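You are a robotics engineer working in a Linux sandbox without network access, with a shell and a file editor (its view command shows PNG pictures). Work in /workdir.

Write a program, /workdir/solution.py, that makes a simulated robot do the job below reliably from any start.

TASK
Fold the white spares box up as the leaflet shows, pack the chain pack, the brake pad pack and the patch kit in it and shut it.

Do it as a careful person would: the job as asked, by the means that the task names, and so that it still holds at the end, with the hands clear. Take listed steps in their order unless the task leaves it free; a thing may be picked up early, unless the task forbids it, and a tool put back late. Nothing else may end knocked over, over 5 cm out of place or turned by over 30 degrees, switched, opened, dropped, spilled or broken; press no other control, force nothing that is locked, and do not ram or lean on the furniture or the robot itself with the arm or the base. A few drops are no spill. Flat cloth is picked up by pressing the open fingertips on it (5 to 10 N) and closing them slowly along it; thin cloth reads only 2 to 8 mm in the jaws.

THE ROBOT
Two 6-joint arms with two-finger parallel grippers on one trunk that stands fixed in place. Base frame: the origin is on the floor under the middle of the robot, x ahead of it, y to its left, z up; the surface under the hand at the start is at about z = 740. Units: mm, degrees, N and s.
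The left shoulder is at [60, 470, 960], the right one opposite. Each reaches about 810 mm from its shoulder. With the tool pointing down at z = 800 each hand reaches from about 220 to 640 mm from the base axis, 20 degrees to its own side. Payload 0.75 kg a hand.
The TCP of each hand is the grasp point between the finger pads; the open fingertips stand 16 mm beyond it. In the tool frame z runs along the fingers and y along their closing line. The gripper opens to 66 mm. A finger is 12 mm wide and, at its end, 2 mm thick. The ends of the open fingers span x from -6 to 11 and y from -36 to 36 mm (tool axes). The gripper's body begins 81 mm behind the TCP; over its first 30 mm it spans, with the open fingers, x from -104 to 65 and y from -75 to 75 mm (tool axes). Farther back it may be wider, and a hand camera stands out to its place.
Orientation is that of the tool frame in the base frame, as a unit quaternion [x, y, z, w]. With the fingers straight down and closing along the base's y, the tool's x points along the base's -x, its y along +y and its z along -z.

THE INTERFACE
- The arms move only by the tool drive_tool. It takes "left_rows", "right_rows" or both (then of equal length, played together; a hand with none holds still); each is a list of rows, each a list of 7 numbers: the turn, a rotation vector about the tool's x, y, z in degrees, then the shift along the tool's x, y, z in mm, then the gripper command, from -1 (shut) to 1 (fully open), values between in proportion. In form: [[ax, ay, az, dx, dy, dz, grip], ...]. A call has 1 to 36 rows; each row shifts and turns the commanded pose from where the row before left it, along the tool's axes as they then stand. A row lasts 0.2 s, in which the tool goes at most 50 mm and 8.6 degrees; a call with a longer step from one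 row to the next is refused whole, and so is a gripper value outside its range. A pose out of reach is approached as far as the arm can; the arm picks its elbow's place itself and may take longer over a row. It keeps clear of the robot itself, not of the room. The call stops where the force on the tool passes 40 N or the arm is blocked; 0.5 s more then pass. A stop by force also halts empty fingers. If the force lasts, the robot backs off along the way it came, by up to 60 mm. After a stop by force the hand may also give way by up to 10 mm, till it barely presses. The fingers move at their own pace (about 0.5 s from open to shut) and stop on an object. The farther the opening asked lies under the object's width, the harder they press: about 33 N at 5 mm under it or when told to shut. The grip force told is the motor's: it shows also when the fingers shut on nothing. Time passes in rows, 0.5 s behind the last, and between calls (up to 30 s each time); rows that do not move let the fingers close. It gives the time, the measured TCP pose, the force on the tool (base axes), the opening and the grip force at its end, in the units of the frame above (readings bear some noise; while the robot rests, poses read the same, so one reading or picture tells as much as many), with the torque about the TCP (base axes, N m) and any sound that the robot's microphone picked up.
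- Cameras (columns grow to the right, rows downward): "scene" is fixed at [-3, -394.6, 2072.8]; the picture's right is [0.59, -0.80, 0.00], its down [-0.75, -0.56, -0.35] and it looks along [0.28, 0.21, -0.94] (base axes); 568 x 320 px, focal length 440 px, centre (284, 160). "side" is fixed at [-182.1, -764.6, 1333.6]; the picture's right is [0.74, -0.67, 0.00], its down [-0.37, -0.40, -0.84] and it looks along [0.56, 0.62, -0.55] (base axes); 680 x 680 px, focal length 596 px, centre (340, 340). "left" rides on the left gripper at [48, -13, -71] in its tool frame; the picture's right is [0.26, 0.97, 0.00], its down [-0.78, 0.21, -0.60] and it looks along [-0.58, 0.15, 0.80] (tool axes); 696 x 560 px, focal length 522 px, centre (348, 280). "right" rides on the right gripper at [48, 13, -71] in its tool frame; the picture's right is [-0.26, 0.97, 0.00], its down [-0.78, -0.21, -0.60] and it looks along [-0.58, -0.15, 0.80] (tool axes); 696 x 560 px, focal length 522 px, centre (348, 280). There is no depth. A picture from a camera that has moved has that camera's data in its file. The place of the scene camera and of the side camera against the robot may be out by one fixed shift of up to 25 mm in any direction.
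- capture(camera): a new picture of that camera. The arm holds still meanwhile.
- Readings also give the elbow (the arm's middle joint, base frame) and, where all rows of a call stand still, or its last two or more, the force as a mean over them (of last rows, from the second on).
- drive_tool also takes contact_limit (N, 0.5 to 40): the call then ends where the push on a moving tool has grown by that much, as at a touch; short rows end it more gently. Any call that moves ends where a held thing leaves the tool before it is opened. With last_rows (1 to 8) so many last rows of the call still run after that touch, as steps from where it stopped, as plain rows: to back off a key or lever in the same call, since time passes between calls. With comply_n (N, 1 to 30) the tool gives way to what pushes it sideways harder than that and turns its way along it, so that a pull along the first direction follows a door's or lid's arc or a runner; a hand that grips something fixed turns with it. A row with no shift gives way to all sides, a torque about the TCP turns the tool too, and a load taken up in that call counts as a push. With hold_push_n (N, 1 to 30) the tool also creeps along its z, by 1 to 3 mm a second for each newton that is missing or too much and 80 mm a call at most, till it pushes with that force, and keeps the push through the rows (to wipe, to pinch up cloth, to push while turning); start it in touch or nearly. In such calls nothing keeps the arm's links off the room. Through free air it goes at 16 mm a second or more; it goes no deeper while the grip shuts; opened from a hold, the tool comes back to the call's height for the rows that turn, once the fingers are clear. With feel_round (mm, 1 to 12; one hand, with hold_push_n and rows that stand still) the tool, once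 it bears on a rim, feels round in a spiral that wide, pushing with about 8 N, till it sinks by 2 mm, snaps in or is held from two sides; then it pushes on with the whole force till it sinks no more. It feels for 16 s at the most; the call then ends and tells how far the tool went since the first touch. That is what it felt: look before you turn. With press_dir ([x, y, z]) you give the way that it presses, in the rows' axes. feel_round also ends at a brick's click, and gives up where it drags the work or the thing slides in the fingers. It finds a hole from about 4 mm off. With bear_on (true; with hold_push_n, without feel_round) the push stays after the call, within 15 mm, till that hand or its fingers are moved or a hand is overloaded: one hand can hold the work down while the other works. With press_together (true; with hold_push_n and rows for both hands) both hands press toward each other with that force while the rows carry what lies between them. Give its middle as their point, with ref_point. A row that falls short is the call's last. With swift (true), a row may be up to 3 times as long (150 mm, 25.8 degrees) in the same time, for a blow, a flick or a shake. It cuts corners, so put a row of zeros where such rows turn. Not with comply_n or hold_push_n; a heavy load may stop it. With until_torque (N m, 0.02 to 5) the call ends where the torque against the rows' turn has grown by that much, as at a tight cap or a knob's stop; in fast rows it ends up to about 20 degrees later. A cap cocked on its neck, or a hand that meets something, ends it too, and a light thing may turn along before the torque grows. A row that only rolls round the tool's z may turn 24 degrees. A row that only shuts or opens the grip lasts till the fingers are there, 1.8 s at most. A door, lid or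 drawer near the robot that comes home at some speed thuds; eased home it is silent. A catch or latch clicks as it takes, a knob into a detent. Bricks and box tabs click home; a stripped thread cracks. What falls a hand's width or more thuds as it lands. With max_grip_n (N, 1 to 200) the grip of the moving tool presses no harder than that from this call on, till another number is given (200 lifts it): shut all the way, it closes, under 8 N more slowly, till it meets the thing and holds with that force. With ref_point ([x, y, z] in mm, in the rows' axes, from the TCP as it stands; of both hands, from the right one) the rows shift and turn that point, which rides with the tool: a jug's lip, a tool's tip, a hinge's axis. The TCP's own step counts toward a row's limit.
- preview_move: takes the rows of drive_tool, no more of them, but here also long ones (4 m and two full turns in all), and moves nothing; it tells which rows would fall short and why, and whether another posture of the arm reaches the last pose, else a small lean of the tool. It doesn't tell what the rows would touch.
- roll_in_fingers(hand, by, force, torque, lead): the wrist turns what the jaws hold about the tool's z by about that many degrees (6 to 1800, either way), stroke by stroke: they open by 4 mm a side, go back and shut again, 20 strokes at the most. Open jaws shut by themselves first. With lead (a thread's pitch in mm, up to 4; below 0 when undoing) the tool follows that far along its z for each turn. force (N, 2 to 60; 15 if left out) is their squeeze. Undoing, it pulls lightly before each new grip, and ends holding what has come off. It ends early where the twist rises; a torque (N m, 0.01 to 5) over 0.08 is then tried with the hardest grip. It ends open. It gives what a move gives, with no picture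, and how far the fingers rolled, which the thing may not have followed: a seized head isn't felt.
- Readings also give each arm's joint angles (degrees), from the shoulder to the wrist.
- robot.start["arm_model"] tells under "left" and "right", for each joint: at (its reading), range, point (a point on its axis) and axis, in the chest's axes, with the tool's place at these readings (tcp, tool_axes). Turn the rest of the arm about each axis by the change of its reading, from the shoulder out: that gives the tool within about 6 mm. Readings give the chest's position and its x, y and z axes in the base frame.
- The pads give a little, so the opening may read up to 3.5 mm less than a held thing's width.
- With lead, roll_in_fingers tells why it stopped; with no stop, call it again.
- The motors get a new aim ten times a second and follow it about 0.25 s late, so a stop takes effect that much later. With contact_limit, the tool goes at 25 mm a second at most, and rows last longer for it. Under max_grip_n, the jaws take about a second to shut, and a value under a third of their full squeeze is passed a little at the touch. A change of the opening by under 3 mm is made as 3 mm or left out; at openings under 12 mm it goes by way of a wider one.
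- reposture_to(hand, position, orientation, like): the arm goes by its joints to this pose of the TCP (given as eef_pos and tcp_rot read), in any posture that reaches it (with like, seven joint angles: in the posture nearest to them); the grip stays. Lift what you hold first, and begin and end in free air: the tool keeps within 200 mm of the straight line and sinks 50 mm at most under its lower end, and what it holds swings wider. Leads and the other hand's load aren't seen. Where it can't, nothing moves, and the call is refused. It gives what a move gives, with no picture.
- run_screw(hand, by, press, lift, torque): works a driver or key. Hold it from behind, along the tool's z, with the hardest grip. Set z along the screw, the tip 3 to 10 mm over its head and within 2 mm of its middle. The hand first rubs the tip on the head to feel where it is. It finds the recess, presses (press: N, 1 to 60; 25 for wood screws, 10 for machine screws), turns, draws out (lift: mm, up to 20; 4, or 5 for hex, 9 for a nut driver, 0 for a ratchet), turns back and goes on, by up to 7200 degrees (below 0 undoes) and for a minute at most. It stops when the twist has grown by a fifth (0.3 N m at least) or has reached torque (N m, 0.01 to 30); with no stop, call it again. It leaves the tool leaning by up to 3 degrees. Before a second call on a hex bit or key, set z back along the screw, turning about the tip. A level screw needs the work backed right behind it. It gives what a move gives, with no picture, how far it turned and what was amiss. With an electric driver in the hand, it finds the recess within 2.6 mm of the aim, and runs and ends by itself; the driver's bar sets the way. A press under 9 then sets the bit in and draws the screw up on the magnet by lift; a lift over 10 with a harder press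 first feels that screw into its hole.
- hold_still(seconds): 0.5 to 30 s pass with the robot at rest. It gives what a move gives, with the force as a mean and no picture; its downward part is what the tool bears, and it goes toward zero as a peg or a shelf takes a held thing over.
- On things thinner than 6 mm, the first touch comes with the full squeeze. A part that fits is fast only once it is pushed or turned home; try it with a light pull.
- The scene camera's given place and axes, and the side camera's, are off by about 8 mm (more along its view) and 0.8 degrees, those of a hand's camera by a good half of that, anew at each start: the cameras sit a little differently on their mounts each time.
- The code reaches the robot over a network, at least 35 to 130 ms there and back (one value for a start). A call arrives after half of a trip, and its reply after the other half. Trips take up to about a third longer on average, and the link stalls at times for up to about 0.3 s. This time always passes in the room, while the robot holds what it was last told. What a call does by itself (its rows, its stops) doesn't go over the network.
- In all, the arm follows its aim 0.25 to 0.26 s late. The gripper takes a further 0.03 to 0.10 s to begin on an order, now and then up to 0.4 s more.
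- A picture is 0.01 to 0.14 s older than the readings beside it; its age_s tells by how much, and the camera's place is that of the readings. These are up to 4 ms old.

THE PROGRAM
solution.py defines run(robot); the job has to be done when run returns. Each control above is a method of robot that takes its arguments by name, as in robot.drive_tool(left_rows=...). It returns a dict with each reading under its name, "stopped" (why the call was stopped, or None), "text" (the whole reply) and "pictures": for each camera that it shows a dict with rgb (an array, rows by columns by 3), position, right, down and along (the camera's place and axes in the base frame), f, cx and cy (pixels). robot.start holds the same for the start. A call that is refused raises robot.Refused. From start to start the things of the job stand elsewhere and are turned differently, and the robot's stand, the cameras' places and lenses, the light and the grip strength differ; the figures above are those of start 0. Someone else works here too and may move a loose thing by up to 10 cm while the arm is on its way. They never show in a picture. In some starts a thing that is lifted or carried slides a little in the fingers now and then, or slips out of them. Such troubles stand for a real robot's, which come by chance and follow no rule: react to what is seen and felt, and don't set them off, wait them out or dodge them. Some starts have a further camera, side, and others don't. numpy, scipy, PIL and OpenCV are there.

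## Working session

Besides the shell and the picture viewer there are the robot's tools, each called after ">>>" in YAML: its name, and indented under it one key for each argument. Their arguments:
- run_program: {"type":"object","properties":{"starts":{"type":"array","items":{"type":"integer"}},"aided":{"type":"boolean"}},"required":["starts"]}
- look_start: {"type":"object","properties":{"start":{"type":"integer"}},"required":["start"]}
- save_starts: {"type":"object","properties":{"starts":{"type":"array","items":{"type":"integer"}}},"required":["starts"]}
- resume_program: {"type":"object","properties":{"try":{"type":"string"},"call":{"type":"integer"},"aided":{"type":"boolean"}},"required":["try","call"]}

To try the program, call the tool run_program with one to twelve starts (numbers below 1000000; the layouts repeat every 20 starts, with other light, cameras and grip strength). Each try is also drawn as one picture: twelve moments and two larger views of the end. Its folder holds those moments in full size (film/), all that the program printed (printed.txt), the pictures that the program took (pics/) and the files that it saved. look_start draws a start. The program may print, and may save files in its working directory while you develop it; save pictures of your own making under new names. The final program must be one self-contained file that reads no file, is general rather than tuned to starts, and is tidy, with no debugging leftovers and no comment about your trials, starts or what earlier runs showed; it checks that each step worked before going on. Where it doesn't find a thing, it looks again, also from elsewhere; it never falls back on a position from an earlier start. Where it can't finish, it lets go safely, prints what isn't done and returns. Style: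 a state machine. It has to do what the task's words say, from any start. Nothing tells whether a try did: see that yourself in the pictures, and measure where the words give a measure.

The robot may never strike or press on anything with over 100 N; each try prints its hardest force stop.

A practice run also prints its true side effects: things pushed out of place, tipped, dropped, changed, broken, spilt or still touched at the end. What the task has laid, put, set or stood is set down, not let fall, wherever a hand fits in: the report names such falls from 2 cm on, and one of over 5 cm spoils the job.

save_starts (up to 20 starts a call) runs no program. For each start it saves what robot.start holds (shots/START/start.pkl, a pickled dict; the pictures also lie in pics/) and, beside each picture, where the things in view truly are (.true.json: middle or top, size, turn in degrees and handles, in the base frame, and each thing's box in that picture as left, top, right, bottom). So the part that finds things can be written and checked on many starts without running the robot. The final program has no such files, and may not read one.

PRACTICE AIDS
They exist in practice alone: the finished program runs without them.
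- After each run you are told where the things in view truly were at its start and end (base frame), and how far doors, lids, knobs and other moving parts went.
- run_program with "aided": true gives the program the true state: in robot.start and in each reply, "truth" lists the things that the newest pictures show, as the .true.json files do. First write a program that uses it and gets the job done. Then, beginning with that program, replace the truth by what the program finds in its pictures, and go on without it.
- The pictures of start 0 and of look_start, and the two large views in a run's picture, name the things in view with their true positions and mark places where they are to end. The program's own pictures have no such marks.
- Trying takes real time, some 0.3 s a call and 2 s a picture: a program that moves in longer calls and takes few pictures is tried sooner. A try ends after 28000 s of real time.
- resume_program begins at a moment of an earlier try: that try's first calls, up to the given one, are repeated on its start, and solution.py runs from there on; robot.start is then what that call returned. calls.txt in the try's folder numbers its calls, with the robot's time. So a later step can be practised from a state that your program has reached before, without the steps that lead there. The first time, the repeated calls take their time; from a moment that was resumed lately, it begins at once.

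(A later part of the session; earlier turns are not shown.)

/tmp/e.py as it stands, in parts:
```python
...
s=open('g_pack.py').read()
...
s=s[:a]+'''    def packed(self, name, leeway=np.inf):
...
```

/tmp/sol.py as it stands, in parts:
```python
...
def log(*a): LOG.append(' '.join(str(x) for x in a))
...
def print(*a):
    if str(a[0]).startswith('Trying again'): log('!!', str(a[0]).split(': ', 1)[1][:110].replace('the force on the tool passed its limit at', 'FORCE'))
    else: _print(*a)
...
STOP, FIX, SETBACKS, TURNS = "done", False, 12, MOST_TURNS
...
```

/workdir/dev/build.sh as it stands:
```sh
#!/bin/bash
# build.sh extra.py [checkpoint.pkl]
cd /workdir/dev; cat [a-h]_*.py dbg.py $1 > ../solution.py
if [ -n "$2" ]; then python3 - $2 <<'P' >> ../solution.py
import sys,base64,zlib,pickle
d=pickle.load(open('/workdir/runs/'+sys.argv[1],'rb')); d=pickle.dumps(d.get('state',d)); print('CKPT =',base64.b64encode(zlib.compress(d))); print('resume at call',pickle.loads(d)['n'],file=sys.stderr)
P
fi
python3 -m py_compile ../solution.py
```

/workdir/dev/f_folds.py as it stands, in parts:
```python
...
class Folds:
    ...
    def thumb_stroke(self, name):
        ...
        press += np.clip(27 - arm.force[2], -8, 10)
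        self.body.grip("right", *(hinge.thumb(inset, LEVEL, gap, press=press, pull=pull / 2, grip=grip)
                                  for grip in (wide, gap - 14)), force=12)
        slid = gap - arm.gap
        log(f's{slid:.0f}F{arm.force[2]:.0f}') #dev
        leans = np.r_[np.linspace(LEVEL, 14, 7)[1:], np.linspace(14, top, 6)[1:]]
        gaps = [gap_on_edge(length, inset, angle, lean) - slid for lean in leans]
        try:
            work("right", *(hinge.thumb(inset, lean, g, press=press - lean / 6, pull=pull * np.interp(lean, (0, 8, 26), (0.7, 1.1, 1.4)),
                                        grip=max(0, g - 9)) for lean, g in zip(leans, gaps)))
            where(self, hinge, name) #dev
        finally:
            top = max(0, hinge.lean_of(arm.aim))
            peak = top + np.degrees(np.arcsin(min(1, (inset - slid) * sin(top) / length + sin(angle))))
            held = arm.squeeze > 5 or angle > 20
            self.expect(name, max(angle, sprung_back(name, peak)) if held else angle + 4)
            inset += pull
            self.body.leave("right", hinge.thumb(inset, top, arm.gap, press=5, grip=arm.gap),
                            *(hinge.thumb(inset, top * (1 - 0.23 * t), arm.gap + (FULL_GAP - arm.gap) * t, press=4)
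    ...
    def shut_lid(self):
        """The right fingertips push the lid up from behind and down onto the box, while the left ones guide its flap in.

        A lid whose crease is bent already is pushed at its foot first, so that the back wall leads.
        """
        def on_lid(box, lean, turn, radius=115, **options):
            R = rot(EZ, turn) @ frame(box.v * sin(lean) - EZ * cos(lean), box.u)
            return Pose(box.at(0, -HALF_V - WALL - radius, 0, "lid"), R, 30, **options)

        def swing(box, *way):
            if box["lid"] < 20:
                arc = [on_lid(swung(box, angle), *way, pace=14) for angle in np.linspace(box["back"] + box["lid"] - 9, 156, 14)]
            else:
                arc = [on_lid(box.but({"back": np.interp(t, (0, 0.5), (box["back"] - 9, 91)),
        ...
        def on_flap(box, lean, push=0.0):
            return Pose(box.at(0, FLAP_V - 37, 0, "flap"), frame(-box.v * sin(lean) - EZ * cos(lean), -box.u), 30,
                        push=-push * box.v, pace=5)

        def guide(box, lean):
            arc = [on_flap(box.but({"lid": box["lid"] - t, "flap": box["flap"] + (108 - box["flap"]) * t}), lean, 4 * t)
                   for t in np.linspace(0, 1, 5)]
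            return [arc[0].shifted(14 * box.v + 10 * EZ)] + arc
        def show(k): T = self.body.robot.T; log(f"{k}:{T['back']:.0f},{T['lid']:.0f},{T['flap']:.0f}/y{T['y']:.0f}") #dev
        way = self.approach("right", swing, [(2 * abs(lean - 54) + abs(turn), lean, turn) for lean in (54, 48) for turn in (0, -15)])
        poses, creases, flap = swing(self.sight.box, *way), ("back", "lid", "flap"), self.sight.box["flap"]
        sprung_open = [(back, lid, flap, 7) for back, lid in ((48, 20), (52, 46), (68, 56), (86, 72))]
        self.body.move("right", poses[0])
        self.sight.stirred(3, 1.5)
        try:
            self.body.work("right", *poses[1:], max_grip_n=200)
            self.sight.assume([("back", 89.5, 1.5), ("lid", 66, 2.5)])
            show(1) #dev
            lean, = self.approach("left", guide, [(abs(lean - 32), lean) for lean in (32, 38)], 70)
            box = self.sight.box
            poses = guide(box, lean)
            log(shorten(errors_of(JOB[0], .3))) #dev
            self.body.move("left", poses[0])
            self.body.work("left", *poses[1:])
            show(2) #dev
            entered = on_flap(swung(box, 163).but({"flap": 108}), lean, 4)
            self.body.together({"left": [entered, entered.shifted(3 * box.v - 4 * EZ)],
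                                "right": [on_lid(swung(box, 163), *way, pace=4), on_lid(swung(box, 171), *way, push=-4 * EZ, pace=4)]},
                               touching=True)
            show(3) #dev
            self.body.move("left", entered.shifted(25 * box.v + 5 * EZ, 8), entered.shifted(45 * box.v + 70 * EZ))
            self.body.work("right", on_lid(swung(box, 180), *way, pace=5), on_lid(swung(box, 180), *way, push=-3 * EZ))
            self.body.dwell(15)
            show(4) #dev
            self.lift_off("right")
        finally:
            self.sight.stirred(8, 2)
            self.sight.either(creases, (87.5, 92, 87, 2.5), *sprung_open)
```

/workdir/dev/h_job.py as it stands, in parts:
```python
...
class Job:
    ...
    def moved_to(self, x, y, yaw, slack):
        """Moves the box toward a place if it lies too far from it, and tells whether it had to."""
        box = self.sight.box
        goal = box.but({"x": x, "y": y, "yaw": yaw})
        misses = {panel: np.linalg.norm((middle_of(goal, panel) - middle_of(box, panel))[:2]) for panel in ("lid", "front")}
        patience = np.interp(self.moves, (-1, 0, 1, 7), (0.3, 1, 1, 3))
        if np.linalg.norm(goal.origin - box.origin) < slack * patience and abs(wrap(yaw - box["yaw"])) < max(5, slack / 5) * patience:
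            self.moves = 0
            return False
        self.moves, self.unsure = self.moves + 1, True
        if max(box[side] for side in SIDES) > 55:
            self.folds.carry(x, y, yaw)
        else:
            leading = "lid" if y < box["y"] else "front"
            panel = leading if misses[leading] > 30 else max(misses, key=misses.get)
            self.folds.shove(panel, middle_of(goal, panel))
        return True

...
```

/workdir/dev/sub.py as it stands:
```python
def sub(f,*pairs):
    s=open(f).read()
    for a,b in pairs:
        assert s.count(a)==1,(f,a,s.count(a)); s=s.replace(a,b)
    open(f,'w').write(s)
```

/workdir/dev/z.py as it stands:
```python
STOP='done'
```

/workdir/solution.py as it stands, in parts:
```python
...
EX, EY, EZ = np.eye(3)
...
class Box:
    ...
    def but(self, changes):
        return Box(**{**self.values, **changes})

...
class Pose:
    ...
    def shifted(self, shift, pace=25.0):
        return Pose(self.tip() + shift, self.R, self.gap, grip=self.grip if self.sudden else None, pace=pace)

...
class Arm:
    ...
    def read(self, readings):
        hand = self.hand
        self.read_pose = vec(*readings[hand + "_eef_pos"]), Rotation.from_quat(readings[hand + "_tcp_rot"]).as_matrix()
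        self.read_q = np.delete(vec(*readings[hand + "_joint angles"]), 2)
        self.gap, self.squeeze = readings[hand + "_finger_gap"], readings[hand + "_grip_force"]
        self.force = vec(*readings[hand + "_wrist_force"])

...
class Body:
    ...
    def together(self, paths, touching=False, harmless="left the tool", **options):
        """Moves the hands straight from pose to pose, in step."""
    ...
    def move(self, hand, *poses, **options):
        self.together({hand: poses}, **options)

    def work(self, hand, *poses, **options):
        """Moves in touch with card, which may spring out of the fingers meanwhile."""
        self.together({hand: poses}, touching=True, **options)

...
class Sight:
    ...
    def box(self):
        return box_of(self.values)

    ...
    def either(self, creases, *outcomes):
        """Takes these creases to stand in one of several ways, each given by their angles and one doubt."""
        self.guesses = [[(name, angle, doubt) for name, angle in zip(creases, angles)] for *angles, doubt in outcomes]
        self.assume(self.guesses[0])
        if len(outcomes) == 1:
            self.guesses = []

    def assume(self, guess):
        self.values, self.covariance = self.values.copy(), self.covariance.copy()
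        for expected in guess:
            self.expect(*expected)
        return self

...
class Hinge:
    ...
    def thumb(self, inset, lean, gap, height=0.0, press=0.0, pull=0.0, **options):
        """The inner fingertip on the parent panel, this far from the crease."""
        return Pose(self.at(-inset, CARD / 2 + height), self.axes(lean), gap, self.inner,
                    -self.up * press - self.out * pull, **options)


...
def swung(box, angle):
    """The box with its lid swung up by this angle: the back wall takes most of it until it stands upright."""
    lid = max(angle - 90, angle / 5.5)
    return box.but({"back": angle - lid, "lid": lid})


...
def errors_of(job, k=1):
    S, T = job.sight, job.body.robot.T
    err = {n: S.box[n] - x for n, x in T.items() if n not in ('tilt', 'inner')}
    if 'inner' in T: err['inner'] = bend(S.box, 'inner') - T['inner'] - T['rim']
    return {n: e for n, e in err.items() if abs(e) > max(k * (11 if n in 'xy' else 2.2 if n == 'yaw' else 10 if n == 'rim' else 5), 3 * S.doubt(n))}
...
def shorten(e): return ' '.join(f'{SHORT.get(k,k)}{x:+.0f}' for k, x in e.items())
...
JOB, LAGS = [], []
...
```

```bash
cd /workdir/dev
cat b_vision.py
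```

```text
# ---------------------------------------------------------------- pictures

def sample(image, pixels, order=1):
    return map_coordinates(image, [pixels[..., 1] - 0.5, pixels[..., 0] - 0.5], order=order, cval=np.nan)


class View:
    """A picture with its camera's pose, which is uncertain by `doubt` (mm, degrees) about `pivot`."""

    def __init__(self, picture, R, position, pivot=None, doubt=(3.0, 0.5)):
        self.rgb = picture["rgb"].astype(np.float32)
        self.f, self.centre = picture["f"], vec(picture["cx"], picture["cy"])
        self.R0, self.position0 = R, np.asarray(position, float)
        self.pivot = self.position0 if pivot is None else pivot
        self.doubt = np.repeat(np.asarray(doubt, float), 3)
        self.hidden = np.zeros(self.rgb.shape[:2], np.float32)
        red, self.light = (cv2.GaussianBlur(np.log(self.rgb[..., k] + 25), (0, 0), 0.8) for k in (0, 2))
        self.card = 1.4 * (self.light - 0.75 * red)          # even in shade, card is bluer than the bench
        self.correct(np.zeros(6))

    def correct(self, error):
        self.error = error
        turn = from_rotvec(error[3:])
        self.R = turn @ self.R0
        self.position = self.pivot + turn @ (self.position0 - self.pivot) + error[:3]

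    def project(self, points):
        c = (points - self.position) @ self.R
        return self.centre + self.f * c[..., :2] / np.maximum(c[..., 2:], 1.0)

    def on_plane(self, pixels, z):
        pixels = (np.asarray(pixels, float) - self.centre) / self.f
        rays = np.concatenate([pixels, np.ones(pixels.shape[:-1] + (1,))], -1) @ self.R.T
        return self.position + rays * (z - self.position[2]) / rays[..., 2:]

    def hide(self, parts, margin):
        """Marks what these convex parts cover."""
        mask = np.zeros(self.hidden.shape, np.uint8)
        for part in parts:
            depth = (part - self.position) @ self.R[:, 2] - 8
            ahead, behind = np.flatnonzero(depth > 0), np.flatnonzero(depth <= 0)
            if len(ahead):
                cuts = [part[i] + (part[j] - part[i]) * depth[i] / (depth[i] - depth[j]) for i in ahead for j in behind]
                pixels = self.project(np.vstack([part[ahead], *cuts])).clip(-2e4, 2e4)
                cv2.fillConvexPoly(mask, cv2.convexHull(pixels.astype(np.int32)), 1)
        self.hidden = np.maximum(self.hidden, cv2.dilate(mask, np.ones((2 * margin + 1,) * 2, np.uint8)))

    def shows(self, pixels):
        return sample(self.hidden, pixels, 0) == 0


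def edge_peaks(image, pixels, normals, reach, polarity):
    """The three strongest steps along each normal: their offsets and strengths."""
    offsets = np.arange(-reach - 1, reach + 1.1, 0.5 if reach < 12 else 1.0)
    step = offsets[1] - offsets[0]
    slope = np.gradient(sample(image, pixels[:, None] + normals[:, None] * offsets[:, None]), step, axis=1)
    slope = np.nan_to_num(np.where(polarity[:, None] == 0, abs(slope), slope * polarity[:, None]))
    before, here, after = slope[:, :-2], slope[:, 1:-1], slope[:, 2:]
    peaks = np.where((here > before) & (here >= after) & (here > 0), here, 0)
    best = np.argsort(-peaks, axis=1)[:, :3]
    before, here, after, strength = (np.take_along_axis(a, best, 1) for a in (before, here, after, peaks))
    shift = 0.5 * (before - after) / np.minimum(before - 2 * here + after, -1e-9)
    return offsets[1:-1][best] + step * shift.clip(-1, 1), strength


# ---------------------------------------------------------------- where a hand's camera really sits

MOUNT = {hand: (frame(vec(-0.5772, -0.153 * s, 0.8021), vec(-0.7753, -0.2057 * s, -0.5971)), vec(48.1, 12.7 * s, -70.7))
         for hand, s in MIRROR.items()}
FINGER_EDGES = [((5.8, 0.18, 16.68), (-0.7, 0.08, 16.48)), ((7.8, 3.1, 14.7), (13.7, 14.7, -13.3)),
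                ((-3.1, 0.3, 14.0), (-14.7, 3.5, -18.6))]


def find_mount(hand, picture, gap):
    """The camera's pose in the tool frame, from the outlines of the open fingers, and the share that fits."""
    t = np.linspace(0, 1, 12)[:, None]
    points = np.vstack([np.add(a, np.subtract(b, a) * t) for a, b in FINGER_EDGES]) + (0, gap / 2, 0)
    along = np.repeat([unit(np.subtract(b, a)) for a, b in FINGER_EDGES], len(t), 0)
    points, along = (np.vstack([a * (1, -1, 1), a]) for a in (points, along))
    view = View(picture, *MOUNT[hand], doubt=(3.5, 0.4))
    bright = cv2.GaussianBlur(np.log(view.rgb.max(2) + 25), (0, 0), 0.8)
    pixels = view.project(points)
    middles = np.repeat(pixels.reshape(2, -1, 2).mean(1), len(points) // 2, 0)
    normals = unit((view.project(points + 0.1 * along) - pixels)[:, ::-1] * (-1, 1))
    normals *= np.sign(((pixels - middles) * normals).sum(1))[:, None]
    coarse = cv2.GaussianBlur(bright, (0, 0), 2.5)
    shifts = cuboid(*[np.arange(-12, 12.1, 1.0)] * 3)
    tried = view.project(points[::2] - shifts[:, None])
    steps = np.nan_to_num(sample(coarse, tried + 4 * normals[::2]) - sample(coarse, tried - 4 * normals[::2]))
    view.correct(np.r_[shifts[np.tanh(3 * steps).sum(1).argmax()], 0, 0, 0])
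    for reach in (10, 5, 3):
        pixels = view.project(points)
        offsets, strength = edge_peaks(bright, pixels, normals, reach, np.ones(len(points)))
        found = pixels + normals * offsets[:, :1]
        for _ in range(4):
            miss = ((found - view.project(points)) * normals).sum(1)
            weight = (strength[:, 0] > 0.02) / (1 + (4 * miss / reach) ** 2) ** 2 / 0.4 ** 2
            J = view_jacobian(view, points, pixel_gradient(view, points, normals))
            H = J.T @ (J * weight[:, None]) + np.diag(view.doubt ** -2)
            view.correct(view.error + np.linalg.solve(H, J.T @ (weight * miss) - view.error / view.doubt ** 2))
    return (view.R, view.position), np.mean((abs(miss) < 1.2) & (strength[:, 0] > 0.02))


def pixel_gradient(view, points, normals):
    """How far each point's picture moves along its normal when the point moves."""
    c = (points - view.position) @ view.R
    inward = -(normals * c[:, :2]).sum(1) / c[:, 2]
    return np.column_stack([normals, inward]) * (view.f / c[:, 2:]) @ view.R.T


def view_jacobian(view, points, gradient):
    return -np.hstack([gradient, np.radians(np.cross(points - view.pivot, gradient))])


# ---------------------------------------------------------------- fitting the box to pictures

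def make_edge_points():
    """Points along the panels' outlines: panel, flat place, outward direction and the crease they lie on, if any."""
    rows = []
    for index, (name, (_, _, _, outline)) in enumerate(PANELS.items()):
        creases = [c for c in CREASES if c == name or PANELS[c][0] == name]
        for loop in [outline] + (SLOTS if name == "base" else []):
            for a, b in zip(loop, np.roll(loop, -1, 0)):
                length, along = np.linalg.norm(b - a), unit(b - a)
                on = [c for c in creases if max(abs(np.cross(vec(*p, CARD / 2) - PANELS[c][1], PANELS[c][2])[2])
                                                for p in (a, b)) < 0.1]
                if length > 8:
                    for t in np.linspace(3, length - 3, max(2, int(length / 5))):
                        rows.append((index, *(a + along * t), along[1], -along[0], CREASES.index(on[0]) if on else -1))
    rows = np.array(rows)
    flat = np.column_stack([rows[:, 1:3], np.full(len(rows), CARD / 2)])
    return rows[:, 0].astype(int), flat, np.column_stack([rows[:, 3:5], np.zeros(len(rows))]), rows[:, 5].astype(int)


EDGE_PANEL, EDGE_FLAT, EDGE_OUT, EDGE_CREASE = make_edge_points()


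def carries(crease, panel):
    return panel is not None and (panel == crease or carries(crease, PANELS[panel][0]))


CARRIED = {crease: np.array([carries(crease, panel) for panel in PANELS]) for crease in CREASES}


def inside(outline, points):
    a, b = outline, np.roll(outline, -1, 0)
    x, y = points[:, :1], points[:, 1:2]
    crosses = (a[:, 1] > y) != (b[:, 1] > y)
    return (crosses & (x < a[:, 0] + (y - a[:, 1]) * (b[:, 0] - a[:, 0]) / (b[:, 1] - a[:, 1] + 1e-9))).sum(1) % 2 == 1


def first_hit(box, eye, targets):
    """For each ray from the eye through a target: how far beyond the target it meets card, and which panel."""
    distance = np.linalg.norm(targets - eye, axis=1)
    rays = (targets - eye) / distance[:, None]
    nearest, which = np.full(len(targets), np.inf), np.full(len(targets), -1)
    for index, (name, (R, t)) in enumerate(box.placed.items()):
        start, local = (eye - t) @ R, rays @ R
        outline = PANELS[name][3]
        for w in (0, CARD):
            length = (w - start[2]) / np.where(abs(local[:, 2]) < 1e-6, 1e-6, local[:, 2])
            spot = start[:2] + local[:, :2] * length[:, None]
            hit = (length > 0) & (length < nearest) & (spot > outline.min(0)).all(1) & (spot < outline.max(0)).all(1)
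            hit[hit] = inside(outline, spot[hit])
            if name == "base":
                hit[hit] = ~(inside(SLOTS[0], spot[hit]) | inside(SLOTS[1], spot[hit]))
            nearest[hit], which[hit] = length[hit], index
    return nearest - distance, which


def place(box, panels, flat):
    R, t = (np.array(a)[panels] for a in zip(*box.placed.values()))
    return np.einsum("nij,nj->ni", R, flat) + t


class Edges:
    """The outlines of the box's faces, and the ridges of its folds, that a view should show."""

    def __init__(self, box, view, everywhere=False):
        panel, flat, out, crease = EDGE_PANEL, EDGE_FLAT, EDGE_OUT, EDGE_CREASE
        middle = place(box, panel, flat)
        outward = place(box, panel, flat + out) - middle
        up = place(box, panel, flat + EZ) - middle
        to_eye = unit(view.position - middle)
        facing = (up * to_eye).sum(1)
        fold = (crease >= 0) & (facing < 0) & (vec(*(box[name] for name in CREASES))[crease] > 25)
        flat = flat + EZ * (np.sign(facing) * CARD / 2)[:, None] + out * fold[:, None]
        points = place(box, panel, flat)
        pixels = view.project(points)
        keep = (abs(facing) > 0.06) & ((points - view.position) @ view.R[:, 2] > 20) & (fold | (crease < 0))
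        keep &= everywhere | view.shows(pixels)
        panel, flat, fold, points, pixels, outward, up, to_eye = (
            a[keep] for a in (panel, flat, fold, points, pixels, outward, up, to_eye))
        normals = unit((view.project(points + np.cross(up, outward)) - pixels)[:, ::-1] * (-1, 1))
        normals *= np.sign(((view.project(points + outward) - pixels) * normals).sum(1))[:, None]
        clear = first_hit(box, view.position, points - 0.6 * outward)[0] > -1.0
        across = unit(outward - to_eye * (outward * to_eye).sum(1)[:, None])
        beyond, behind = first_hit(box, view.position, points + 1.2 * across)
        cut_face = (outward * to_eye).sum(1) > 0.3
        clear &= beyond > -2.0
        clear &= (behind < 0) | (behind == panel) | (beyond > 4) | cut_face
        self.polarity = np.where((behind < 0) | (cut_face & ~fold), -1, 0)[clear]
        self.panel, self.flat, self.points, self.outward, self.pixels, self.normals = (
            a[clear] for a in (panel, flat, points, across, pixels, normals))


def box_jacobian(box, panels, points, gradient):
    columns = [gradient, np.radians(np.cross(points - box.origin, gradient))]
    for name in CREASES:
        point, axis = box.crease(name)
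        columns.append(np.radians((np.cross(axis, points - point) * gradient).sum(1)) * CARRIED[name][panels])
    return np.column_stack(columns)


def search_bench(box, view, reach, turn, step):
    """The place on the bench, within this reach and turn, where the box's outline fits the picture best."""
    edges = Edges(box, view, everywhere=True)
    chosen = np.flatnonzero(edges.polarity)
    chosen = chosen[::max(1, len(chosen) // 120)]
    points, outward = edges.points[chosen] - box.origin, edges.outward[chosen]
    depth = max(100.0, (box.origin - view.position) @ view.R[:, 2])
    blurred = cv2.GaussianBlur(view.card, (0, 0), max(0.8, 0.45 * step * view.f / depth))
    blurred[view.hidden > 0] = np.nan
    offsets = np.arange(-(reach // step), reach // step + 1) * step
    shifts = cuboid(offsets, offsets, (0,))
    best = (-np.inf, None)
    turn_step = step / 3.5
    for angle in np.arange(-(turn // turn_step), turn // turn_step + 1) * turn_step:
        R = rot(EZ, angle)
        within, without = (sample(blurred, view.project(box.origin + (points + side * outward) @ R.T + shifts[:, None]), 0)
                           for side in (-step, step))
        scores = np.nan_to_num(np.tanh(4 * (within - without)) - 0.25).sum(1)
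        if scores.max() > best[0]:
            best = (scores.max(), vec(*shifts[scores.argmax(), :2], angle))
    return best[1]


BOX_VALUES = Box.POSE + CREASES
CAMERAS = HANDS + ("scene", "side")
OF_CAMERA = {name: slice(len(BOX_VALUES) + 6 * k, len(BOX_VALUES) + 6 * k + 6) for k, name in enumerate(CAMERAS)}


def box_of(values):
    return Box(**dict(zip(BOX_VALUES, values)))


class Fit:
    """Refines a belief (the box's values and the cameras' errors, with their covariance) on the edges in some views.

    Each view has a `camera`, and a `basis` that turns a change of that camera's six values into one of its pose.
    """

    def __init__(self, values, covariance, views, start, reaches):
        self.prior, self.views, count = values, views, len(values)
        stiffness = np.diag(np.concatenate([np.zeros(count)] + [view.doubt ** -2.0 for view in views]))
        stiffness[:count, :count] = np.linalg.inv(covariance)
        x = self.apply(np.r_[start - values, np.zeros(6 * len(views))])
        for reach in reaches:
            found = [self.candidates(view, reach) for view in views]
            for scale in reach * vec(0.6, 0.4, 0.27, 0.2):
                terms = [self.terms(k, *found[k], scale) for k in range(len(views))]
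                J, miss, weight, self.hit = (np.concatenate(parts) for parts in zip(*terms))
                H = stiffness + J.T @ (J * weight[:, None])
                x = self.apply(x + np.linalg.solve(H, J.T @ (weight * miss) - stiffness @ x))
        self.covariance = np.linalg.inv(H)[:count, :count]
        self.edges = [edges for edges, _, _ in found] #dev
        self.panel = np.concatenate([edges.panel for edges, _, _ in found])
        self.outline = np.concatenate([edges.polarity != 0 for edges, _, _ in found])
        self.count, self.sought = int((self.hit & self.outline).sum()), int(self.outline.sum())
        self.share = self.count / max(1, self.sought)
        self.surprise = x @ stiffness @ x
        self.merit = self.count - 0.7 * (self.sought - self.count) + (self.hit - 0.5)[~self.outline].sum() - self.surprise / 2

    def apply(self, x):
        count = len(self.prior)
        self.values = self.prior + x[:count]
        self.box = box_of(self.values)
        for view, own in zip(self.views, x[count:].reshape(-1, 6)):
            view.correct(view.basis @ x[OF_CAMERA[view.camera]] + own)
        return x

    def candidates(self, view, reach):
        edges = Edges(self.box, view)
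        offsets, strength = (np.where(edges.polarity[:, None], *pair) for pair in zip(*(
            edge_peaks(image, edges.pixels, edges.normals, reach, edges.polarity) for image in (view.card, view.light))))
        ends = edges.pixels[:, None] + edges.normals[:, None] * offsets[..., None]
        return edges, offsets, np.where(view.shows(ends), np.clip((strength - 0.006) / 0.03, 0, 1), 0)

    def terms(self, k, edges, offsets, strength, scale):
        """For each edge point of a view: how it moves with the values, its miss, its weight, and whether it was found."""
        view, count = self.views[k], len(self.prior)
        points = place(self.box, edges.panel, edges.flat)
        slack = 0.4 * view.f / np.linalg.norm(points - view.position, axis=1)
        misses = offsets - ((view.project(points) - edges.pixels) * edges.normals).sum(1)[:, None]
        spread = np.hypot(scale, slack)
        weights = strength / (1 + (misses / spread[:, None]) ** 2) ** 2
        best = weights.argmax(1)[:, None]
        miss, weight, seen = (np.take_along_axis(a, best, 1)[:, 0] for a in (misses, weights, strength))
        gradient = pixel_gradient(view, points, edges.normals)
        J = np.zeros((len(points), count + 6 * len(self.views)))
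        J[:, :len(BOX_VALUES)] = box_jacobian(self.box, edges.panel, points, gradient)
        J[:, count + 6 * k:count + 6 * k + 6] = by_view = view_jacobian(view, points, gradient)
        J[:, OF_CAMERA[view.camera]] = by_view @ view.basis
        return J, miss, weight / (2 * spread) ** 2, (abs(miss) < 1.0 + 1.5 * slack) & (seen > 0.1)

    def bears_out(self, crease):
        """Whether the edges of what hangs on this crease were found."""
        own = CARRIED[crease][self.panel]
        return self.hit[own].sum() >= max(6, 0.6 * (own & self.outline).sum())

    def belies(self, crease):
        """Whether the outline of this crease's own panel should show, and doesn't."""
        own = (self.panel == list(PANELS).index(crease)) & self.outline
        return own.sum() >= 10 and self.hit[own].mean() < 0.45
```

```bash
cd /workdir/runs; cat > /tmp/t.py <<'E'
import re,glob,collections,numpy as np
D=collections.defaultdict(list)
for f in glob.glob('10[09]_start*/log.txt'):
    for l in open(f):
        m=re.search(r'thumb (\w+) .*?s(-?\d+)F(-?\d+) (?:([\d,-]+)/g\d+/N(\d+)/A-?\d+/F(-?\d+))?',l)
        if m: D[m[1]].append((int(m[3]), int(m[6]) if m[6] else 41, m[4]))
for k,v in D.items():
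    a=np.array([x[:2] for x in v]); print(k,len(v),'F0',np.percentile(a[:,0],[0,25,50,75,100]),'F1',np.percentile(a[:,1],[0,25,50,75,100]),'corr',np.corrcoef(a.T)[0,1].round(2))
print(sorted(D['FW'],key=lambda x:x[0]))
E
python3 /tmp/t.py; sed -n 36,42p 109_start30/log.txt | cut -c1-420
```

```text
FS 88 F0 [14. 18. 20. 23. 29.] F1 [14.   17.75 23.5  29.25 41.  ] corr -0.48
NS 45 F0 [17. 24. 26. 28. 30.] F1 [ 7. 20. 23. 26. 32.] corr 0.05
inner 21 F0 [14. 16. 17. 18. 24.] F1 [20. 24. 25. 27. 41.] corr -0.35
front 44 F0 [20. 24. 24. 26. 29.] F1 [15.   16.75 18.   19.   41.  ] corr 0.32
FW 59 F0 [10.  14.5 17.  20.  26. ] F1 [10.  17.5 28.  32.  41. ] corr -0.33
NW 41 F0 [16. 25. 26. 28. 30.] F1 [11. 19. 22. 27. 41.] corr -0.09
flap 43 F0 [10. 19. 24. 27. 29.] F1 [ 9.  17.  20.  21.5 41. ] corr 0.04
[(10, 27, '78'), (10, 10, '111'), (11, 15, '117'), (11, 33, '8'), (12, 33, '6'), (13, 32, '65'), (13, 34, '7'), (13, 32, '61'), (13, 36, '8'), (13, 17, '117'), (13, 22, '63'), (14, 34, '8'), (14, 33, '4'), (14, 33, '59'), (14, 36, '9'), (15, 30, '6'), (15, 28, '67'), (15, 41, None), (15, 27, '7'), (15, 30, '72'), (15, 30, '57'), (15, 16, '145'), (16, 33, '7'), (16, 32, '11'), (16, 32, '9'), (16, 26, '63'), (16, 29, '2'), (17, 30, '4'), (17, 31, '1'), (17, 33, '72'), (17, 33, '67'), (17, 29, '8'), (18, 18, '69'), (18, 27, '6'), (18, 31, '14'), (18, 19, '101'), (19, 24, '50'), (19, 30, '18'), (19, 31, '59'), (19, 28, '59'), (19, 17, '136'), (19, 14, '126'), (19, 18, '79'), (20, 41, None), (20, 14, '138'), (20, 19, '126'), (20, 26, '53'), (20, 29, '68'), (21, 16, '128'), (21, 26, '65'), (22, 16, '131'), (23, 25, '79'), (23, 16, '97'), (23, 17, '138'), (24, 15, '120'), (24, 14, '149'), (24, 14, '80'), (24, 11, '130'), (26, 41, None)]
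344 carry  > x=336 y=-125 yaw=-3 |
== turned @360 t=836 a:72,80,13/89,88 g66N0i88 [ 1.  3. -5.] b:78,87,22/90,90 g48N0i51 e:89,98,62/90,90 g28N1i10
367 roll_  > x=315 y=-112 yaw=5 front=51 rim=77 inner=36 back=2 | 1:88,93,50/90,90 g40N18i5 -14:89,96,59/90,90 g30N22i11  !! stopped in row 7 (left hand): FORCE 40 N (the readings are from after the  merits 195 124
377 carry  > x=332 y=-129 yaw=-2 
== turned @392 t=920 a:76,75,36/89,89 g66N0i92 [ 0.  2. -0.] b:86,83,44/90,90 g40N1i36 e:89,97,63/90,90 g28N1i10
403 roll_  > front=90 rim=83 inner=96 | 1:90,88,74/90,89 g26N20i6 -14:89,78,91/90,89 g19N21i7 7:90,74,95/90,89 g20N23i6 -14:90,70,107/90,89 g15N23i6 7:90,69,107/90,89 g14N23i5 -14:90,74,105/90,89 g15N23i6 7:90,83,98/90,89 g10N22i5
== wings @406 t=950
```

```bash
cd /workdir/dev; cp ../solution.py /workdir/dev/sol_109.py.txt; cat > /tmp/e.py <<'E'
from sub import sub
sub('f_folds.py',
('''            work("right", *(hinge.thumb(inset, lean, g, press=press - lean / 6, pull=pull * np.interp(lean, (0, 8, 26), (0.7, 1.1, 1.4)),
                                        grip=max(0, g - 9)) for lean, g in zip(leans, gaps)))
''','''            work("right", *(hinge.thumb(inset, lean, g, press=np.interp(lean, (0, 14, top), (press, press - 2, min(press, 26) - 7)),
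                                        pull=pull * np.interp(lean, (0, 8, 26), (0.7, 1.1, 1.4)), grip=max(0, g - 9))
                            for lean, g in zip(leans, gaps)))
'''),
('''        A lid whose crease is bent already is pushed at its foot first, so that the back wall leads.
''','''        A lid whose crease is bent already is pushed at its foot first, so that the back wall leads.
        One with a weak crease may sink shut by itself and needs no guiding.
'''),
('''        sprung_open = [(back, lid, flap, 7) for back, lid in ((48, 20), (52, 46), (68, 56), (86, 72))]
''','''        shut, sprung_open = (87.5, 92, 87, 2.5), [(back, lid, flap, 7) for back, lid in ((48, 20), (52, 46), (68, 56), (86, 72))]
'''),
('''            self.sight.assume([("back", 89.5, 1.5), ("lid", 66, 2.5)])
''','''            self.sight.either(creases, (89.5, 66, flap, 2.2), shut)
'''),
('''            poses = guide(box, lean)
            log(shorten(errors_of(JOB[0], .3))) #dev
            self.body.move("left", poses[0])
            self.body.work("left", *poses[1:])
            show(2) #dev
            entered = on_flap(swung(box, 163).but({"flap": 108}), lean, 4)
            self.body.together({"left": [entered, entered.shifted(3 * box.v - 4 * EZ)],
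                                "right": [on_lid(swung(box, 163), *way, pace=4), on_lid(swung(box, 171), *way, push=-4 * EZ, pace=4)]},
                               touching=True)
            show(3) #dev
            self.body.move("left", entered.shifted(25 * box.v + 5 * EZ, 8), entered.shifted(45 * box.v + 70 * EZ))
''','''            log(shorten(errors_of(JOB[0], .3))) #dev
            if box["lid"] < 82:
                poses, entered = guide(box, lean), on_flap(swung(box, 163).but({"flap": 108}), lean, 4)
                lowered = [on_lid(swung(box, 163), *way, pace=4), on_lid(swung(box, 171), *way, push=-4 * EZ, pace=4)]
                self.body.move("left", poses[0])
                self.body.work("left", *poses[1:])
                show(2) #dev
                self.body.together({"left": [entered, entered.shifted(3 * box.v - 4 * EZ)], "right": lowered}, touching=True)
                show(3) #dev
                self.body.move("left", entered.shifted(25 * box.v + 5 * EZ, 8), entered.shifted(45 * box.v + 70 * EZ))
'''),
('''self.sight.either(creases, (87.5, 92, 87, 2.5), *sprung_open)''','''self.sight.either(creases, shut, *sprung_open)'''))
E
PYTHONPATH=. python3 /tmp/e.py; ./build.sh z.py 109_start29/ck_shut.pkl; grep -h "shut_" ../runs/109_start*/log.txt | sed -E 's/.*(1:[0-9,]+).*/\1/' | tr '\n' ' '
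```

```text
1:91,64,69 1:90,67,71 1:87,90,89 1:90,67,66 1:88,91,89 1:90,65,71 1:90,66,71 1:91,68,70 1:90,67,74 1:87,89,90 1:90,67,74 1:90,62,72 1:90,68,76 1:90,68,77 1:90,65,72 resume at call 551
```

>>> resume_program:
  try: "109_start29"
  call: 551
  aided: true

```text
start 29: the program ran to its end; ended at 1361 s after 23 calls; force stops 0; side effects: none; picture: runs/110_start29/film.png
truly, at the start (base frame, mm): white spares box middle [361.0, -261.0, 741.0], turned -177.0 degrees; chain pack middle [453.0, 100.0, 759.0], turned -79.0 degrees; white spares box inside top [362.0, -263.0, 743.0], turned -177.0 degrees; brake pad pack middle [366.0, 85.0, 758.0], turned -82.0 degrees; patch kit middle [282.0, 71.0, 758.0], turned -85.0 degrees; spares board middle [366.0, 85.0, 744.0], turned -80.0 degrees; white spares box back wall middle [368.0, -369.0, 741.0], turned to -0.0 degrees (shut 90.0, open 0.0); white spares box inner wall middle [352.0, -94.0, 741.0], turned to -0.0 degrees (shut 90.0, open 0.0); white spares box left back ear middle [491.0, -361.0, 741.0], turned to 0.0 degrees (shut 90.0, open 0.0); white spares box lid middle [374.0, -472.0, 741.0], turned to 0.0 degrees (shut 90.0, open 0.0); white spares box wall top middle [353.0, -123.0, 741.0], turned to -0.0 degrees (shut 90.0, open 0.0); white spares box left lid wing middle [486.0, -468.0, 741.0], turned to 0.0 degrees (shut 90.0, open 0.0); white spares box left side middle [484.0, -254.0, 741.0], turned to 0.0 degrees (shut 90.0, open 0.0); white spares box right back ear middle [245.0, -375.0, 741.0], turned to 0.0 degrees (shut 90.0, open 0.0); white spares box front wall middle [355.0, -153.0, 741.0], turned to -0.0 degrees (shut 90.0, open 0.0); white spares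 box right lid wing middle [262.0, -482.0, 741.0], turned to 0.0 degrees (shut 90.0, open 0.0)
truly, at the end (base frame, mm): white spares box middle [347.0, -127.0, 741.0], turned 177.0 degrees; chain pack middle [404.0, -129.0, 753.0], turned -93.0 degrees; white spares box inside top [347.0, -129.0, 743.0], turned 177.0 degrees; brake pad pack middle [295.0, -118.0, 752.0], turned -92.0 degrees; patch kit middle [348.0, -121.0, 752.0], turned -94.0 degrees; white spares box back wall middle [342.0, -210.0, 768.0], turned to 87.8 degrees (shut 90.0, open 0.0); white spares box right back ear middle [275.0, -202.0, 768.0], turned to 89.5 degrees (shut 90.0, open 0.0); white spares box left back ear middle [409.0, -210.0, 768.0], turned to 89.5 degrees (shut 90.0, open 0.0); white spares box lid middle [347.0, -134.0, 791.0], turned to 94.7 degrees (shut 90.0, open 0.0); spares board middle [366.0, 85.0, 744.0], turned -80.0 degrees; white spares box right lid wing middle [254.0, -127.0, 771.0], turned to 89.1 degrees (shut 90.0, open 0.0); white spares box right side middle [250.0, -122.0, 768.0], turned to 89.8 degrees (shut 90.0, open 0.0); white spares box wall top middle [351.0, -49.0, 794.0], turned to 94.8 degrees (shut 90.0, open 0.0); white spares box left lid wing middle [438.0, -137.0, 771.0], turned to 92.6 degrees (shut 90.0, open 0.0); white spares box left side middle [443.0, -133.0, 768.0], turned to 90.6 degrees (shut 90.0, open 0.0); white spares box right front ear middle [284.0, -45.0, 768.0], turned to 89.6 degrees (shut 90.0, open 0.0)
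truly, parts that move: white spares box back wall turns from 90 (shut) to 0 (open) degrees: -0 at the start, -4.7 to 90.5 on the way, 87.8 at the end; white spares box inner wall turns from 90 (shut) to 0 (open) degrees: -0 at the start, -0 to 107 on the way, 84.4 at the end; white spares box left back ear turns from 90 (shut) to 0 (open) degrees: 0 at the start, -29.8 to 158.7 on the way, 89.5 at the end; white spares box lid turns from 90 (shut) to 0 (open) degrees: 0 at the start, -0.2 to 94.7 on the way, 94.7 at the end; white spares box wall top turns from 90 (shut) to 0 (open) degrees: -0 at the start, -0.1 to 133.6 on the way, 94.8 at the end; white spares box left lid wing turns from 90 (shut) to 0 (open) degrees: 0 at the start, 0 to 156.2 on the way, 92.6 at the end; white spares box left side turns from 90 (shut) to 0 (open) degrees: 0 at the start, 0 to 148.6 on the way, 90.6 at the end; white spares box right back ear turns from 90 (shut) to 0 (open) degrees: 0 at the start, -16.4 to 157.4 on the way, 89.5 at the end
The box is folded, packed and shut.
```

```bash
cd /workdir/dev; cat ../runs/110_start29/log.txt | cut -c1-400; sed -n 56,60p ../runs/109_start29/log.txt | cut -c1-700
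```

```text
568 shut_  > y=-127 back=86 lid=95 flap=85 | 1:90,68,71/y-122 merits 71 -26 rim-7 2:86,74,110/y-122 3:86,89,90/y-127 4:86,95,85/y-127 merits 291 177 184 175 253
== done @572 t=1336
x=347 y=-127 yaw=-3 back=88 inner=84 FBE=90 lid=95 rim=95 FW=93 FS=91 NBE=90 front=90 NW=89 flap=85 FFE=90 NFE=90 NS=90
509  >  | chl1.20 [-3.  4.  0.] 1 chl1.14 [-3.  2.  0.] 1 err [ 0.5 -1.8  2.8] g51.4 chr0.91 [ 1. -0.  0.] 1 brl1.27 [-3.  2.  0.] 0 brl1.26 [-3.  1.  0.] 0 g0.0N17 !! the brake pad pack is not squarely between the fingers
== shut @551 t=1257 brr0.86 [-2.  3.  0.] 2 brl0.61 [ 8.  2. -9.] -89 brl1.24 [-3.  5.  0.] 0 brl1.25 [-3.  3.  0.] 0 err [-0.9 -0.2 -0.6] g46.9 brr1.16 [-0.  0.  0.] 2 pal1.15 [-4.  1.  0.] 0 pal1.12 [-3.  1.  0.] 0 err [-1.  -0.6  0.3] g35.3 par1.01 [-1.  1.  0.] 1 chr0.90 [1. 1. 0.] 1 brr1.17 [0. 1. 0.] 1 par1.01 [-1.  1.  0.] 1
568 shut_  > back=86 lid=95 flap=85 | 1:90,67,71/y-122 rim-7 2:86,73,111/y-122 3:86,89,90/y-126 4:86,95,85/y-126 merits 293 188 194 194 384 <572lr flap-31 >
586 shut_  > y=-154 yaw=-1 FBE=90 | 1:87,90,89/y-105 HEAL lid <579l y-17 flap-35 > y-17 rim-8 flap-35 NS-2 2:87,90,89/y-154 3:87,90,89/y-155 4:87,92,88/y-154 merits 257 184 182 193 194
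== done @590 t=1410
```

```bash
cd /workdir/dev; for s in 30 35; do grep "shut_" ../runs/109_start$s/log.txt | cut -c1-260; done; cat > /tmp/e.py <<'E'
from sub import sub
sub('f_folds.py',
('''        One with a weak crease may sink shut by itself and needs no guiding.
''',''),
('''        shut, sprung_open = (87.5, 92, 87, 2.5), [(back, lid, flap, 7) for back, lid in ((48, 20), (52, 46), (68, 56), (86, 72))]
''','''        sprung_open = [(back, lid, flap, 7) for back, lid in ((48, 20), (52, 46), (68, 56), (86, 72))]
'''),
('''            self.sight.either(creases, (89.5, 66, flap, 2.2), shut)
''','''            self.sight.assume([("back", 89.5, 1.5), ("lid", 66, 2.5)])
'''),
('''            log(shorten(errors_of(JOB[0], .3))) #dev
            if box["lid"] < 82:
                poses, entered = guide(box, lean), on_flap(swung(box, 163).but({"flap": 108}), lean, 4)
                lowered = [on_lid(swung(box, 163), *way, pace=4), on_lid(swung(box, 171), *way, push=-4 * EZ, pace=4)]
                self.body.move("left", poses[0])
                self.body.work("left", *poses[1:])
                show(2) #dev
                self.body.together({"left": [entered, entered.shifted(3 * box.v - 4 * EZ)], "right": lowered}, touching=True)
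                show(3) #dev
                self.body.move("left", entered.shifted(25 * box.v + 5 * EZ, 8), entered.shifted(45 * box.v + 70 * EZ))
''','''            log(shorten(errors_of(JOB[0], .3))) #dev
            poses, entered = guide(box, lean), on_flap(swung(box, 163).but({"flap": 108}), lean, 4)
            lowered = [on_lid(swung(box, 163), *way, pace=4), on_lid(swung(box, 171), *way, push=-4 * EZ, pace=4)]
            self.body.move("left", poses[0])
            self.body.work("left", *poses[1:])
            show(2) #dev
            self.body.together({"left": [entered, entered.shifted(3 * box.v - 4 * EZ)], "right": lowered}, touching=True)
            show(3) #dev
            self.body.move("left", entered.shifted(25 * box.v + 5 * EZ, 8), entered.shifted(45 * box.v + 70 * EZ))
'''),
('''self.sight.either(creases, shut, *sprung_open)''','''self.sight.either(creases, (87.5, 92, 87, 2.5), *sprung_open)'''))
sub('h_job.py',('''        box = self.sight.box
        if box["back"] > 80 and box["back"] + box["lid"] > 172 and box["flap"] > 55:
''','''        """The lower the lid lies, the flatter a flap would have to be that has stayed outside the front wall."""
        box = self.sight.box
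        swing = box["back"] + box["lid"]
        if box["back"] > 80 and swing > 172 and box["flap"] > np.interp(swing, (172, 178), (55, 30)):
'''))
E
PYTHONPATH=. python3 /tmp/e.py; ./build.sh z.py; grep -n "def shut" -A10 h_job.py; cat replay.py | head -40
```

```text
662 shut_  > y=-133 back=86 lid=95 flap=85 | 1:90,67,66/y-127  2:86,73,112/y-127 3:86,89,90/y-133 4:86,95,85/y-133 merits 262 185 176 171 352 <666lr lid-5 flap-31 >
676 shut_  > x=349 y=-118 FBE=90 NBE=90 lid=91 flap=89 || 1:88,91,89/y-118 <673l NOFIT > !! the box is not where it was merits 371 216 205 213 373 <680lr flap-43 > merits 400 383
575 shut_  > back=87 lid=94 flap=86 | 1:90,67,74/y-119  2:86,73,113/y-119 3:87,89,90/y-124 4:87,94,86/y-124 merits 318 214 215 215 357 <579lr flap-31 >
593 shut_  > y=-108 NBE=90 | 1:87,89,90/y-108 HEAL lid y-14 lid-23 flap-35 2:87,89,90/y-108 3:88,92,88/y-108 4:88,95,85/y-108 merits 328 198 197 143 354 <597lr lid-6 flap-23 >
216:    def shut(self):
217-        """The lower the lid lies, the flatter a flap would have to be that has stayed outside the front wall."""
218-        box = self.sight.box
219-        swing = box["back"] + box["lid"]
220-        if box["back"] > 80 and swing > 172 and box["flap"] > np.interp(swing, (172, 178), (55, 30)):
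221-            return "done"
222-        self.lookout.stand_by("left")
223-        if box["lid"] > 35 or not self.moved_to(345, -125, -3, 45):
224-            self.folds.shut_lid()
225-        return None
226-
"""replay.py out.png run/look_NNN.pkl ... : refits logged looks offline and draws them"""
import sys,glob,types
src=''.join(open(f).read() for f in sorted(glob.glob('/workdir/dev/[a-h]_*.py'))+['/workdir/dev/dbg.py']); exec(compile(src,'sol','exec'))
def load(path):
    d=pickle.load(open(path if path.startswith('/') else '/workdir/runs/'+path,'rb')); st=d['state']
    if 'pic' in d: d['pics']={d['camera']:d['pic']}; d['kw']={'least':12}
    pics={c:{**p,'rgb':cv2.imdecode(p['rgb'],1)} for c,p in d['pics'].items()}
    robot=types.SimpleNamespace(T={},capture=lambda camera:{'pictures':pics})
    body=types.SimpleNamespace(robot=robot,arms={})
    for h in HANDS:
        a=Arm.__new__(Arm); a.aim=Pose.__new__(Pose); body.arms[h]=a
    S=Sight.__new__(Sight); S.body=body
    job=types.SimpleNamespace(body=body,sight=S,folds=types.SimpleNamespace()); load_state(job,st)
    return S,d
def errors(box,T): return ' '.join(f'{SHORT.get(k,k)}{box[k]-x:+.1f}' for k,x in T.items() if k!='tilt' and abs(box[k]-x)>(1.9 if k in('x','y') else .7 if k=='yaw' else 2.5))
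if __name__=='__main__':
    ims=[]
    for p in sys.argv[2:]:
        if '.pkl' not in p: a,b=p.split('/'); p=glob.glob(f'/workdir/runs/{a}*/look_{b}.pkl')[0]
        S,d=load(p); before=errors(S.box,d['T']); ok=S.look(*d['pics'],**d['kw']); f=S.fit
        print(p[14:],ok,f.count,round(f.share,2),round(f.surprise),'| before',before,'| after',errors(f.box,d['T']))
        ims+=[cv2.resize(im,(464,373),interpolation=cv2.INTER_AREA) if len(ims)+len(sys.argv)>4 else cv2.resize(im,(696,560)) for im in overlay(f)]
    n=3 if len(sys.argv)>4 else 2; ims=[cv2.resize(im,(464,373) if n==3 else (696,560)) for im in ims]
    while len(ims)%n: ims.append(ims[0]*0)
    Image.fromarray(np.vstack([np.hstack(ims[i:i+n]) for i in range(0,len(ims),n)])).save(sys.argv[1])
```

```bash
cd /workdir/dev; cat > final.sh <<'E'
#!/bin/bash
# the final program: the parts without their development lines
cd /workdir/dev; cat [a-h]_*.py | grep -v '#dev$' > ../solution.py; python3 -m py_compile ../solution.py; python3 lint.py
E
chmod +x final.sh; cat > lint.py <<'E'
import ast,re,collections,builtins,symtable
src=open('/workdir/solution.py').read(); tree=ast.parse(src)
loads=collections.Counter()
for n in ast.walk(tree):
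    if isinstance(n,ast.Name) and isinstance(n.ctx,ast.Load): loads[n.id]+=1
    if isinstance(n,ast.Attribute) and isinstance(n.ctx,ast.Load): loads[n.attr]+=1
    if isinstance(n,ast.Constant) and isinstance(n.value,str): loads[n.value]+=1
top=set()
for n in ast.walk(tree):
    if isinstance(n,(ast.FunctionDef,ast.ClassDef)) and not loads[n.name] and not n.name.startswith('__') and n.name!='run': print('unused def',n.name)
    if isinstance(n,ast.Attribute) and isinstance(n.ctx,ast.Store) and not loads[n.attr]: print('unused attr',n.attr,n.lineno)
    if isinstance(n,ast.alias) and not loads[n.asname or n.name]: print('unused import',n.name)
    if isinstance(n,ast.FunctionDef):
        l={m.id for m in ast.walk(n) if isinstance(m,ast.Name) and isinstance(m.ctx,ast.Load)}
        for m in ast.walk(n):
            if isinstance(m,ast.Name) and isinstance(m.ctx,ast.Store) and m.id not in l and m.id!='_': print('unused local',n.name,m.id)
            if isinstance(m,ast.arg) and m.arg not in l and m.arg not in('self','_'): print('unused arg',n.name,m.arg)
for n in tree.body:
    if isinstance(n,ast.Assign):
        for m in ast.walk(n):
            if isinstance(m,ast.Name) and isinstance(m.ctx,ast.Store) and not loads[m.id]: print('unused global',m.id)
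st=symtable.symtable(src,'s','exec'); G={s.get_name() for s in st.get_symbols() if s.is_assigned() or s.is_imported() or s.is_namespace()}
def walk(t):
    for s in t.get_symbols():
        if s.is_global() and s.is_referenced() and s.get_name() not in G and not hasattr(builtins,s.get_name()): print('undefined',s.get_name(),t.get_name())
    for c in t.get_children(): walk(c)
walk(st)
L=src.split('\n'); print(len(L),'lines;',sum(len(l)>130 for l in L),'over 130; longest',max(map(len,L)))
for i,l in enumerate(L):
    if re.search(r'truth|\bdev\b|log\(["\'f]|open\(|pickle|TODO',l): print('check',i+1,l[:100])
E
./final.sh; grep -n '"side"\|on_plane\|def edge_peaks\|doubt=' ../solution.py; awk 'length>130{print FILENAME":"FNR": "length}' ../solution.py | wc -l
```

```text
unused def on_plane
2029 lines; 15 over 130; longest 142
245:    def __init__(self, picture, R, position, pivot=None, doubt=(3.0, 0.5)):
266:    def on_plane(self, pixels, z):
287:def edge_peaks(image, pixels, normals, reach, polarity):
315:    view = View(picture, *MOUNT[hand], doubt=(3.5, 0.4))
474:CAMERAS = HANDS + ("scene", "side")
948:            view = View(picture, from_rotvec(error[3:]) @ axes, picture["position"] + error[:3], doubt=(0.3, 0.02))
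1240:    def expect(self, name, angle, doubt=10):
1334:        for ear in (name.replace("side", "front ear"), name.replace("side", "back ear")):
15
```

```bash
cd /workdir/dev; for f in [a-h]_*.py; do awk -v f=$f 'length>130 && !/#dev$/{print f":"FNR": "$0}' $f; done
```

```text
b_wpacks.py:64:             pixels = (view.project(points + side * outward + shifts[:, None]).astype(int) + 1 for side in (-step - 0.3, step + 0.3))
b_wpacks.py:65:             within, without = (blurred[p[..., 1].clip(0, blurred.shape[0] - 1), p[..., 0].clip(0, blurred.shape[1] - 1)] for p in pixels)
d_sight.py:231:                 if not self.go("right", [viewpoint("right", target, rot(EZ, heading) @ EX, tilt, distance) for tilt in (12, 0, 25)]):
f_folds.py:26:         self.body.travel(hand, Pose(first.tip() + height * EZ, first.R, FULL_GAP), self.sight.headroom() if hand == "right" else SAFE)
f_folds.py:72:             work("right", *(hinge.thumb(inset, lean, g, press=np.interp(lean, (0, 14, top), (press, press - 2, min(press, 26) - 7)),
f_folds.py:105:             self.body.leave("right", *(hinge.thumb(inset, lean, gap, press=8) for lean, gap in path[-2:5:-2] if gap > hand.gap - 3),
f_folds.py:121:                 held(hinge, a, sink=4 * min(1, (a - lean - 90) / 40), grip=0, pace=14) for a in np.linspace(lean + 95, steepest, 6)]
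f_folds.py:261:         poses = plan(self.sight.box, *self.approach("left", plan, [(abs(slant), flip, slant) for flip in (1, -1) for slant in (0, -10, -20)]))
f_folds.py:282:             poses = [Pose(box.but({"front": angle}).at(-15, HALF_V + 41, 0, "front"), hinge.axes(np.interp(angle, (35, 65), (-46, -53))),
f_folds.py:353:                 self.sight.assume([(name, 89.6, 0.7) for name in ("front", "far side", "near side", "far front ear", "near front ear")]
f_folds.py:432:         way = self.approach("right", swing, [(2 * abs(lean - 54) + abs(turn), lean, turn) for lean in (54, 48) for turn in (0, -15)])
g_pack.py:23:         self.folds, self.lookout, self.body, self.sight, self.arm = folds, folds.lookout, folds.body, folds.sight, folds.arms["left"]
g_pack.py:76:         self.body.work(hand, Pose(top, R, 8, push=-9 * EZ, pace=5), Pose(top + shift, R, 8, push=6 * unit(shift) - 8 * EZ, pace=8),
g_pack.py:160:             return (corners > (-88, -77)).all() and (corners < (88, 69)).all() and abs(corners[:, 0].mean() - BERTHS[name][0]) < leeway
h_job.py:81:         if np.linalg.norm(goal.origin - box.origin) < slack * patience and abs(wrap(yaw - box["yaw"])) < max(5, slack / 5) * patience:
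```

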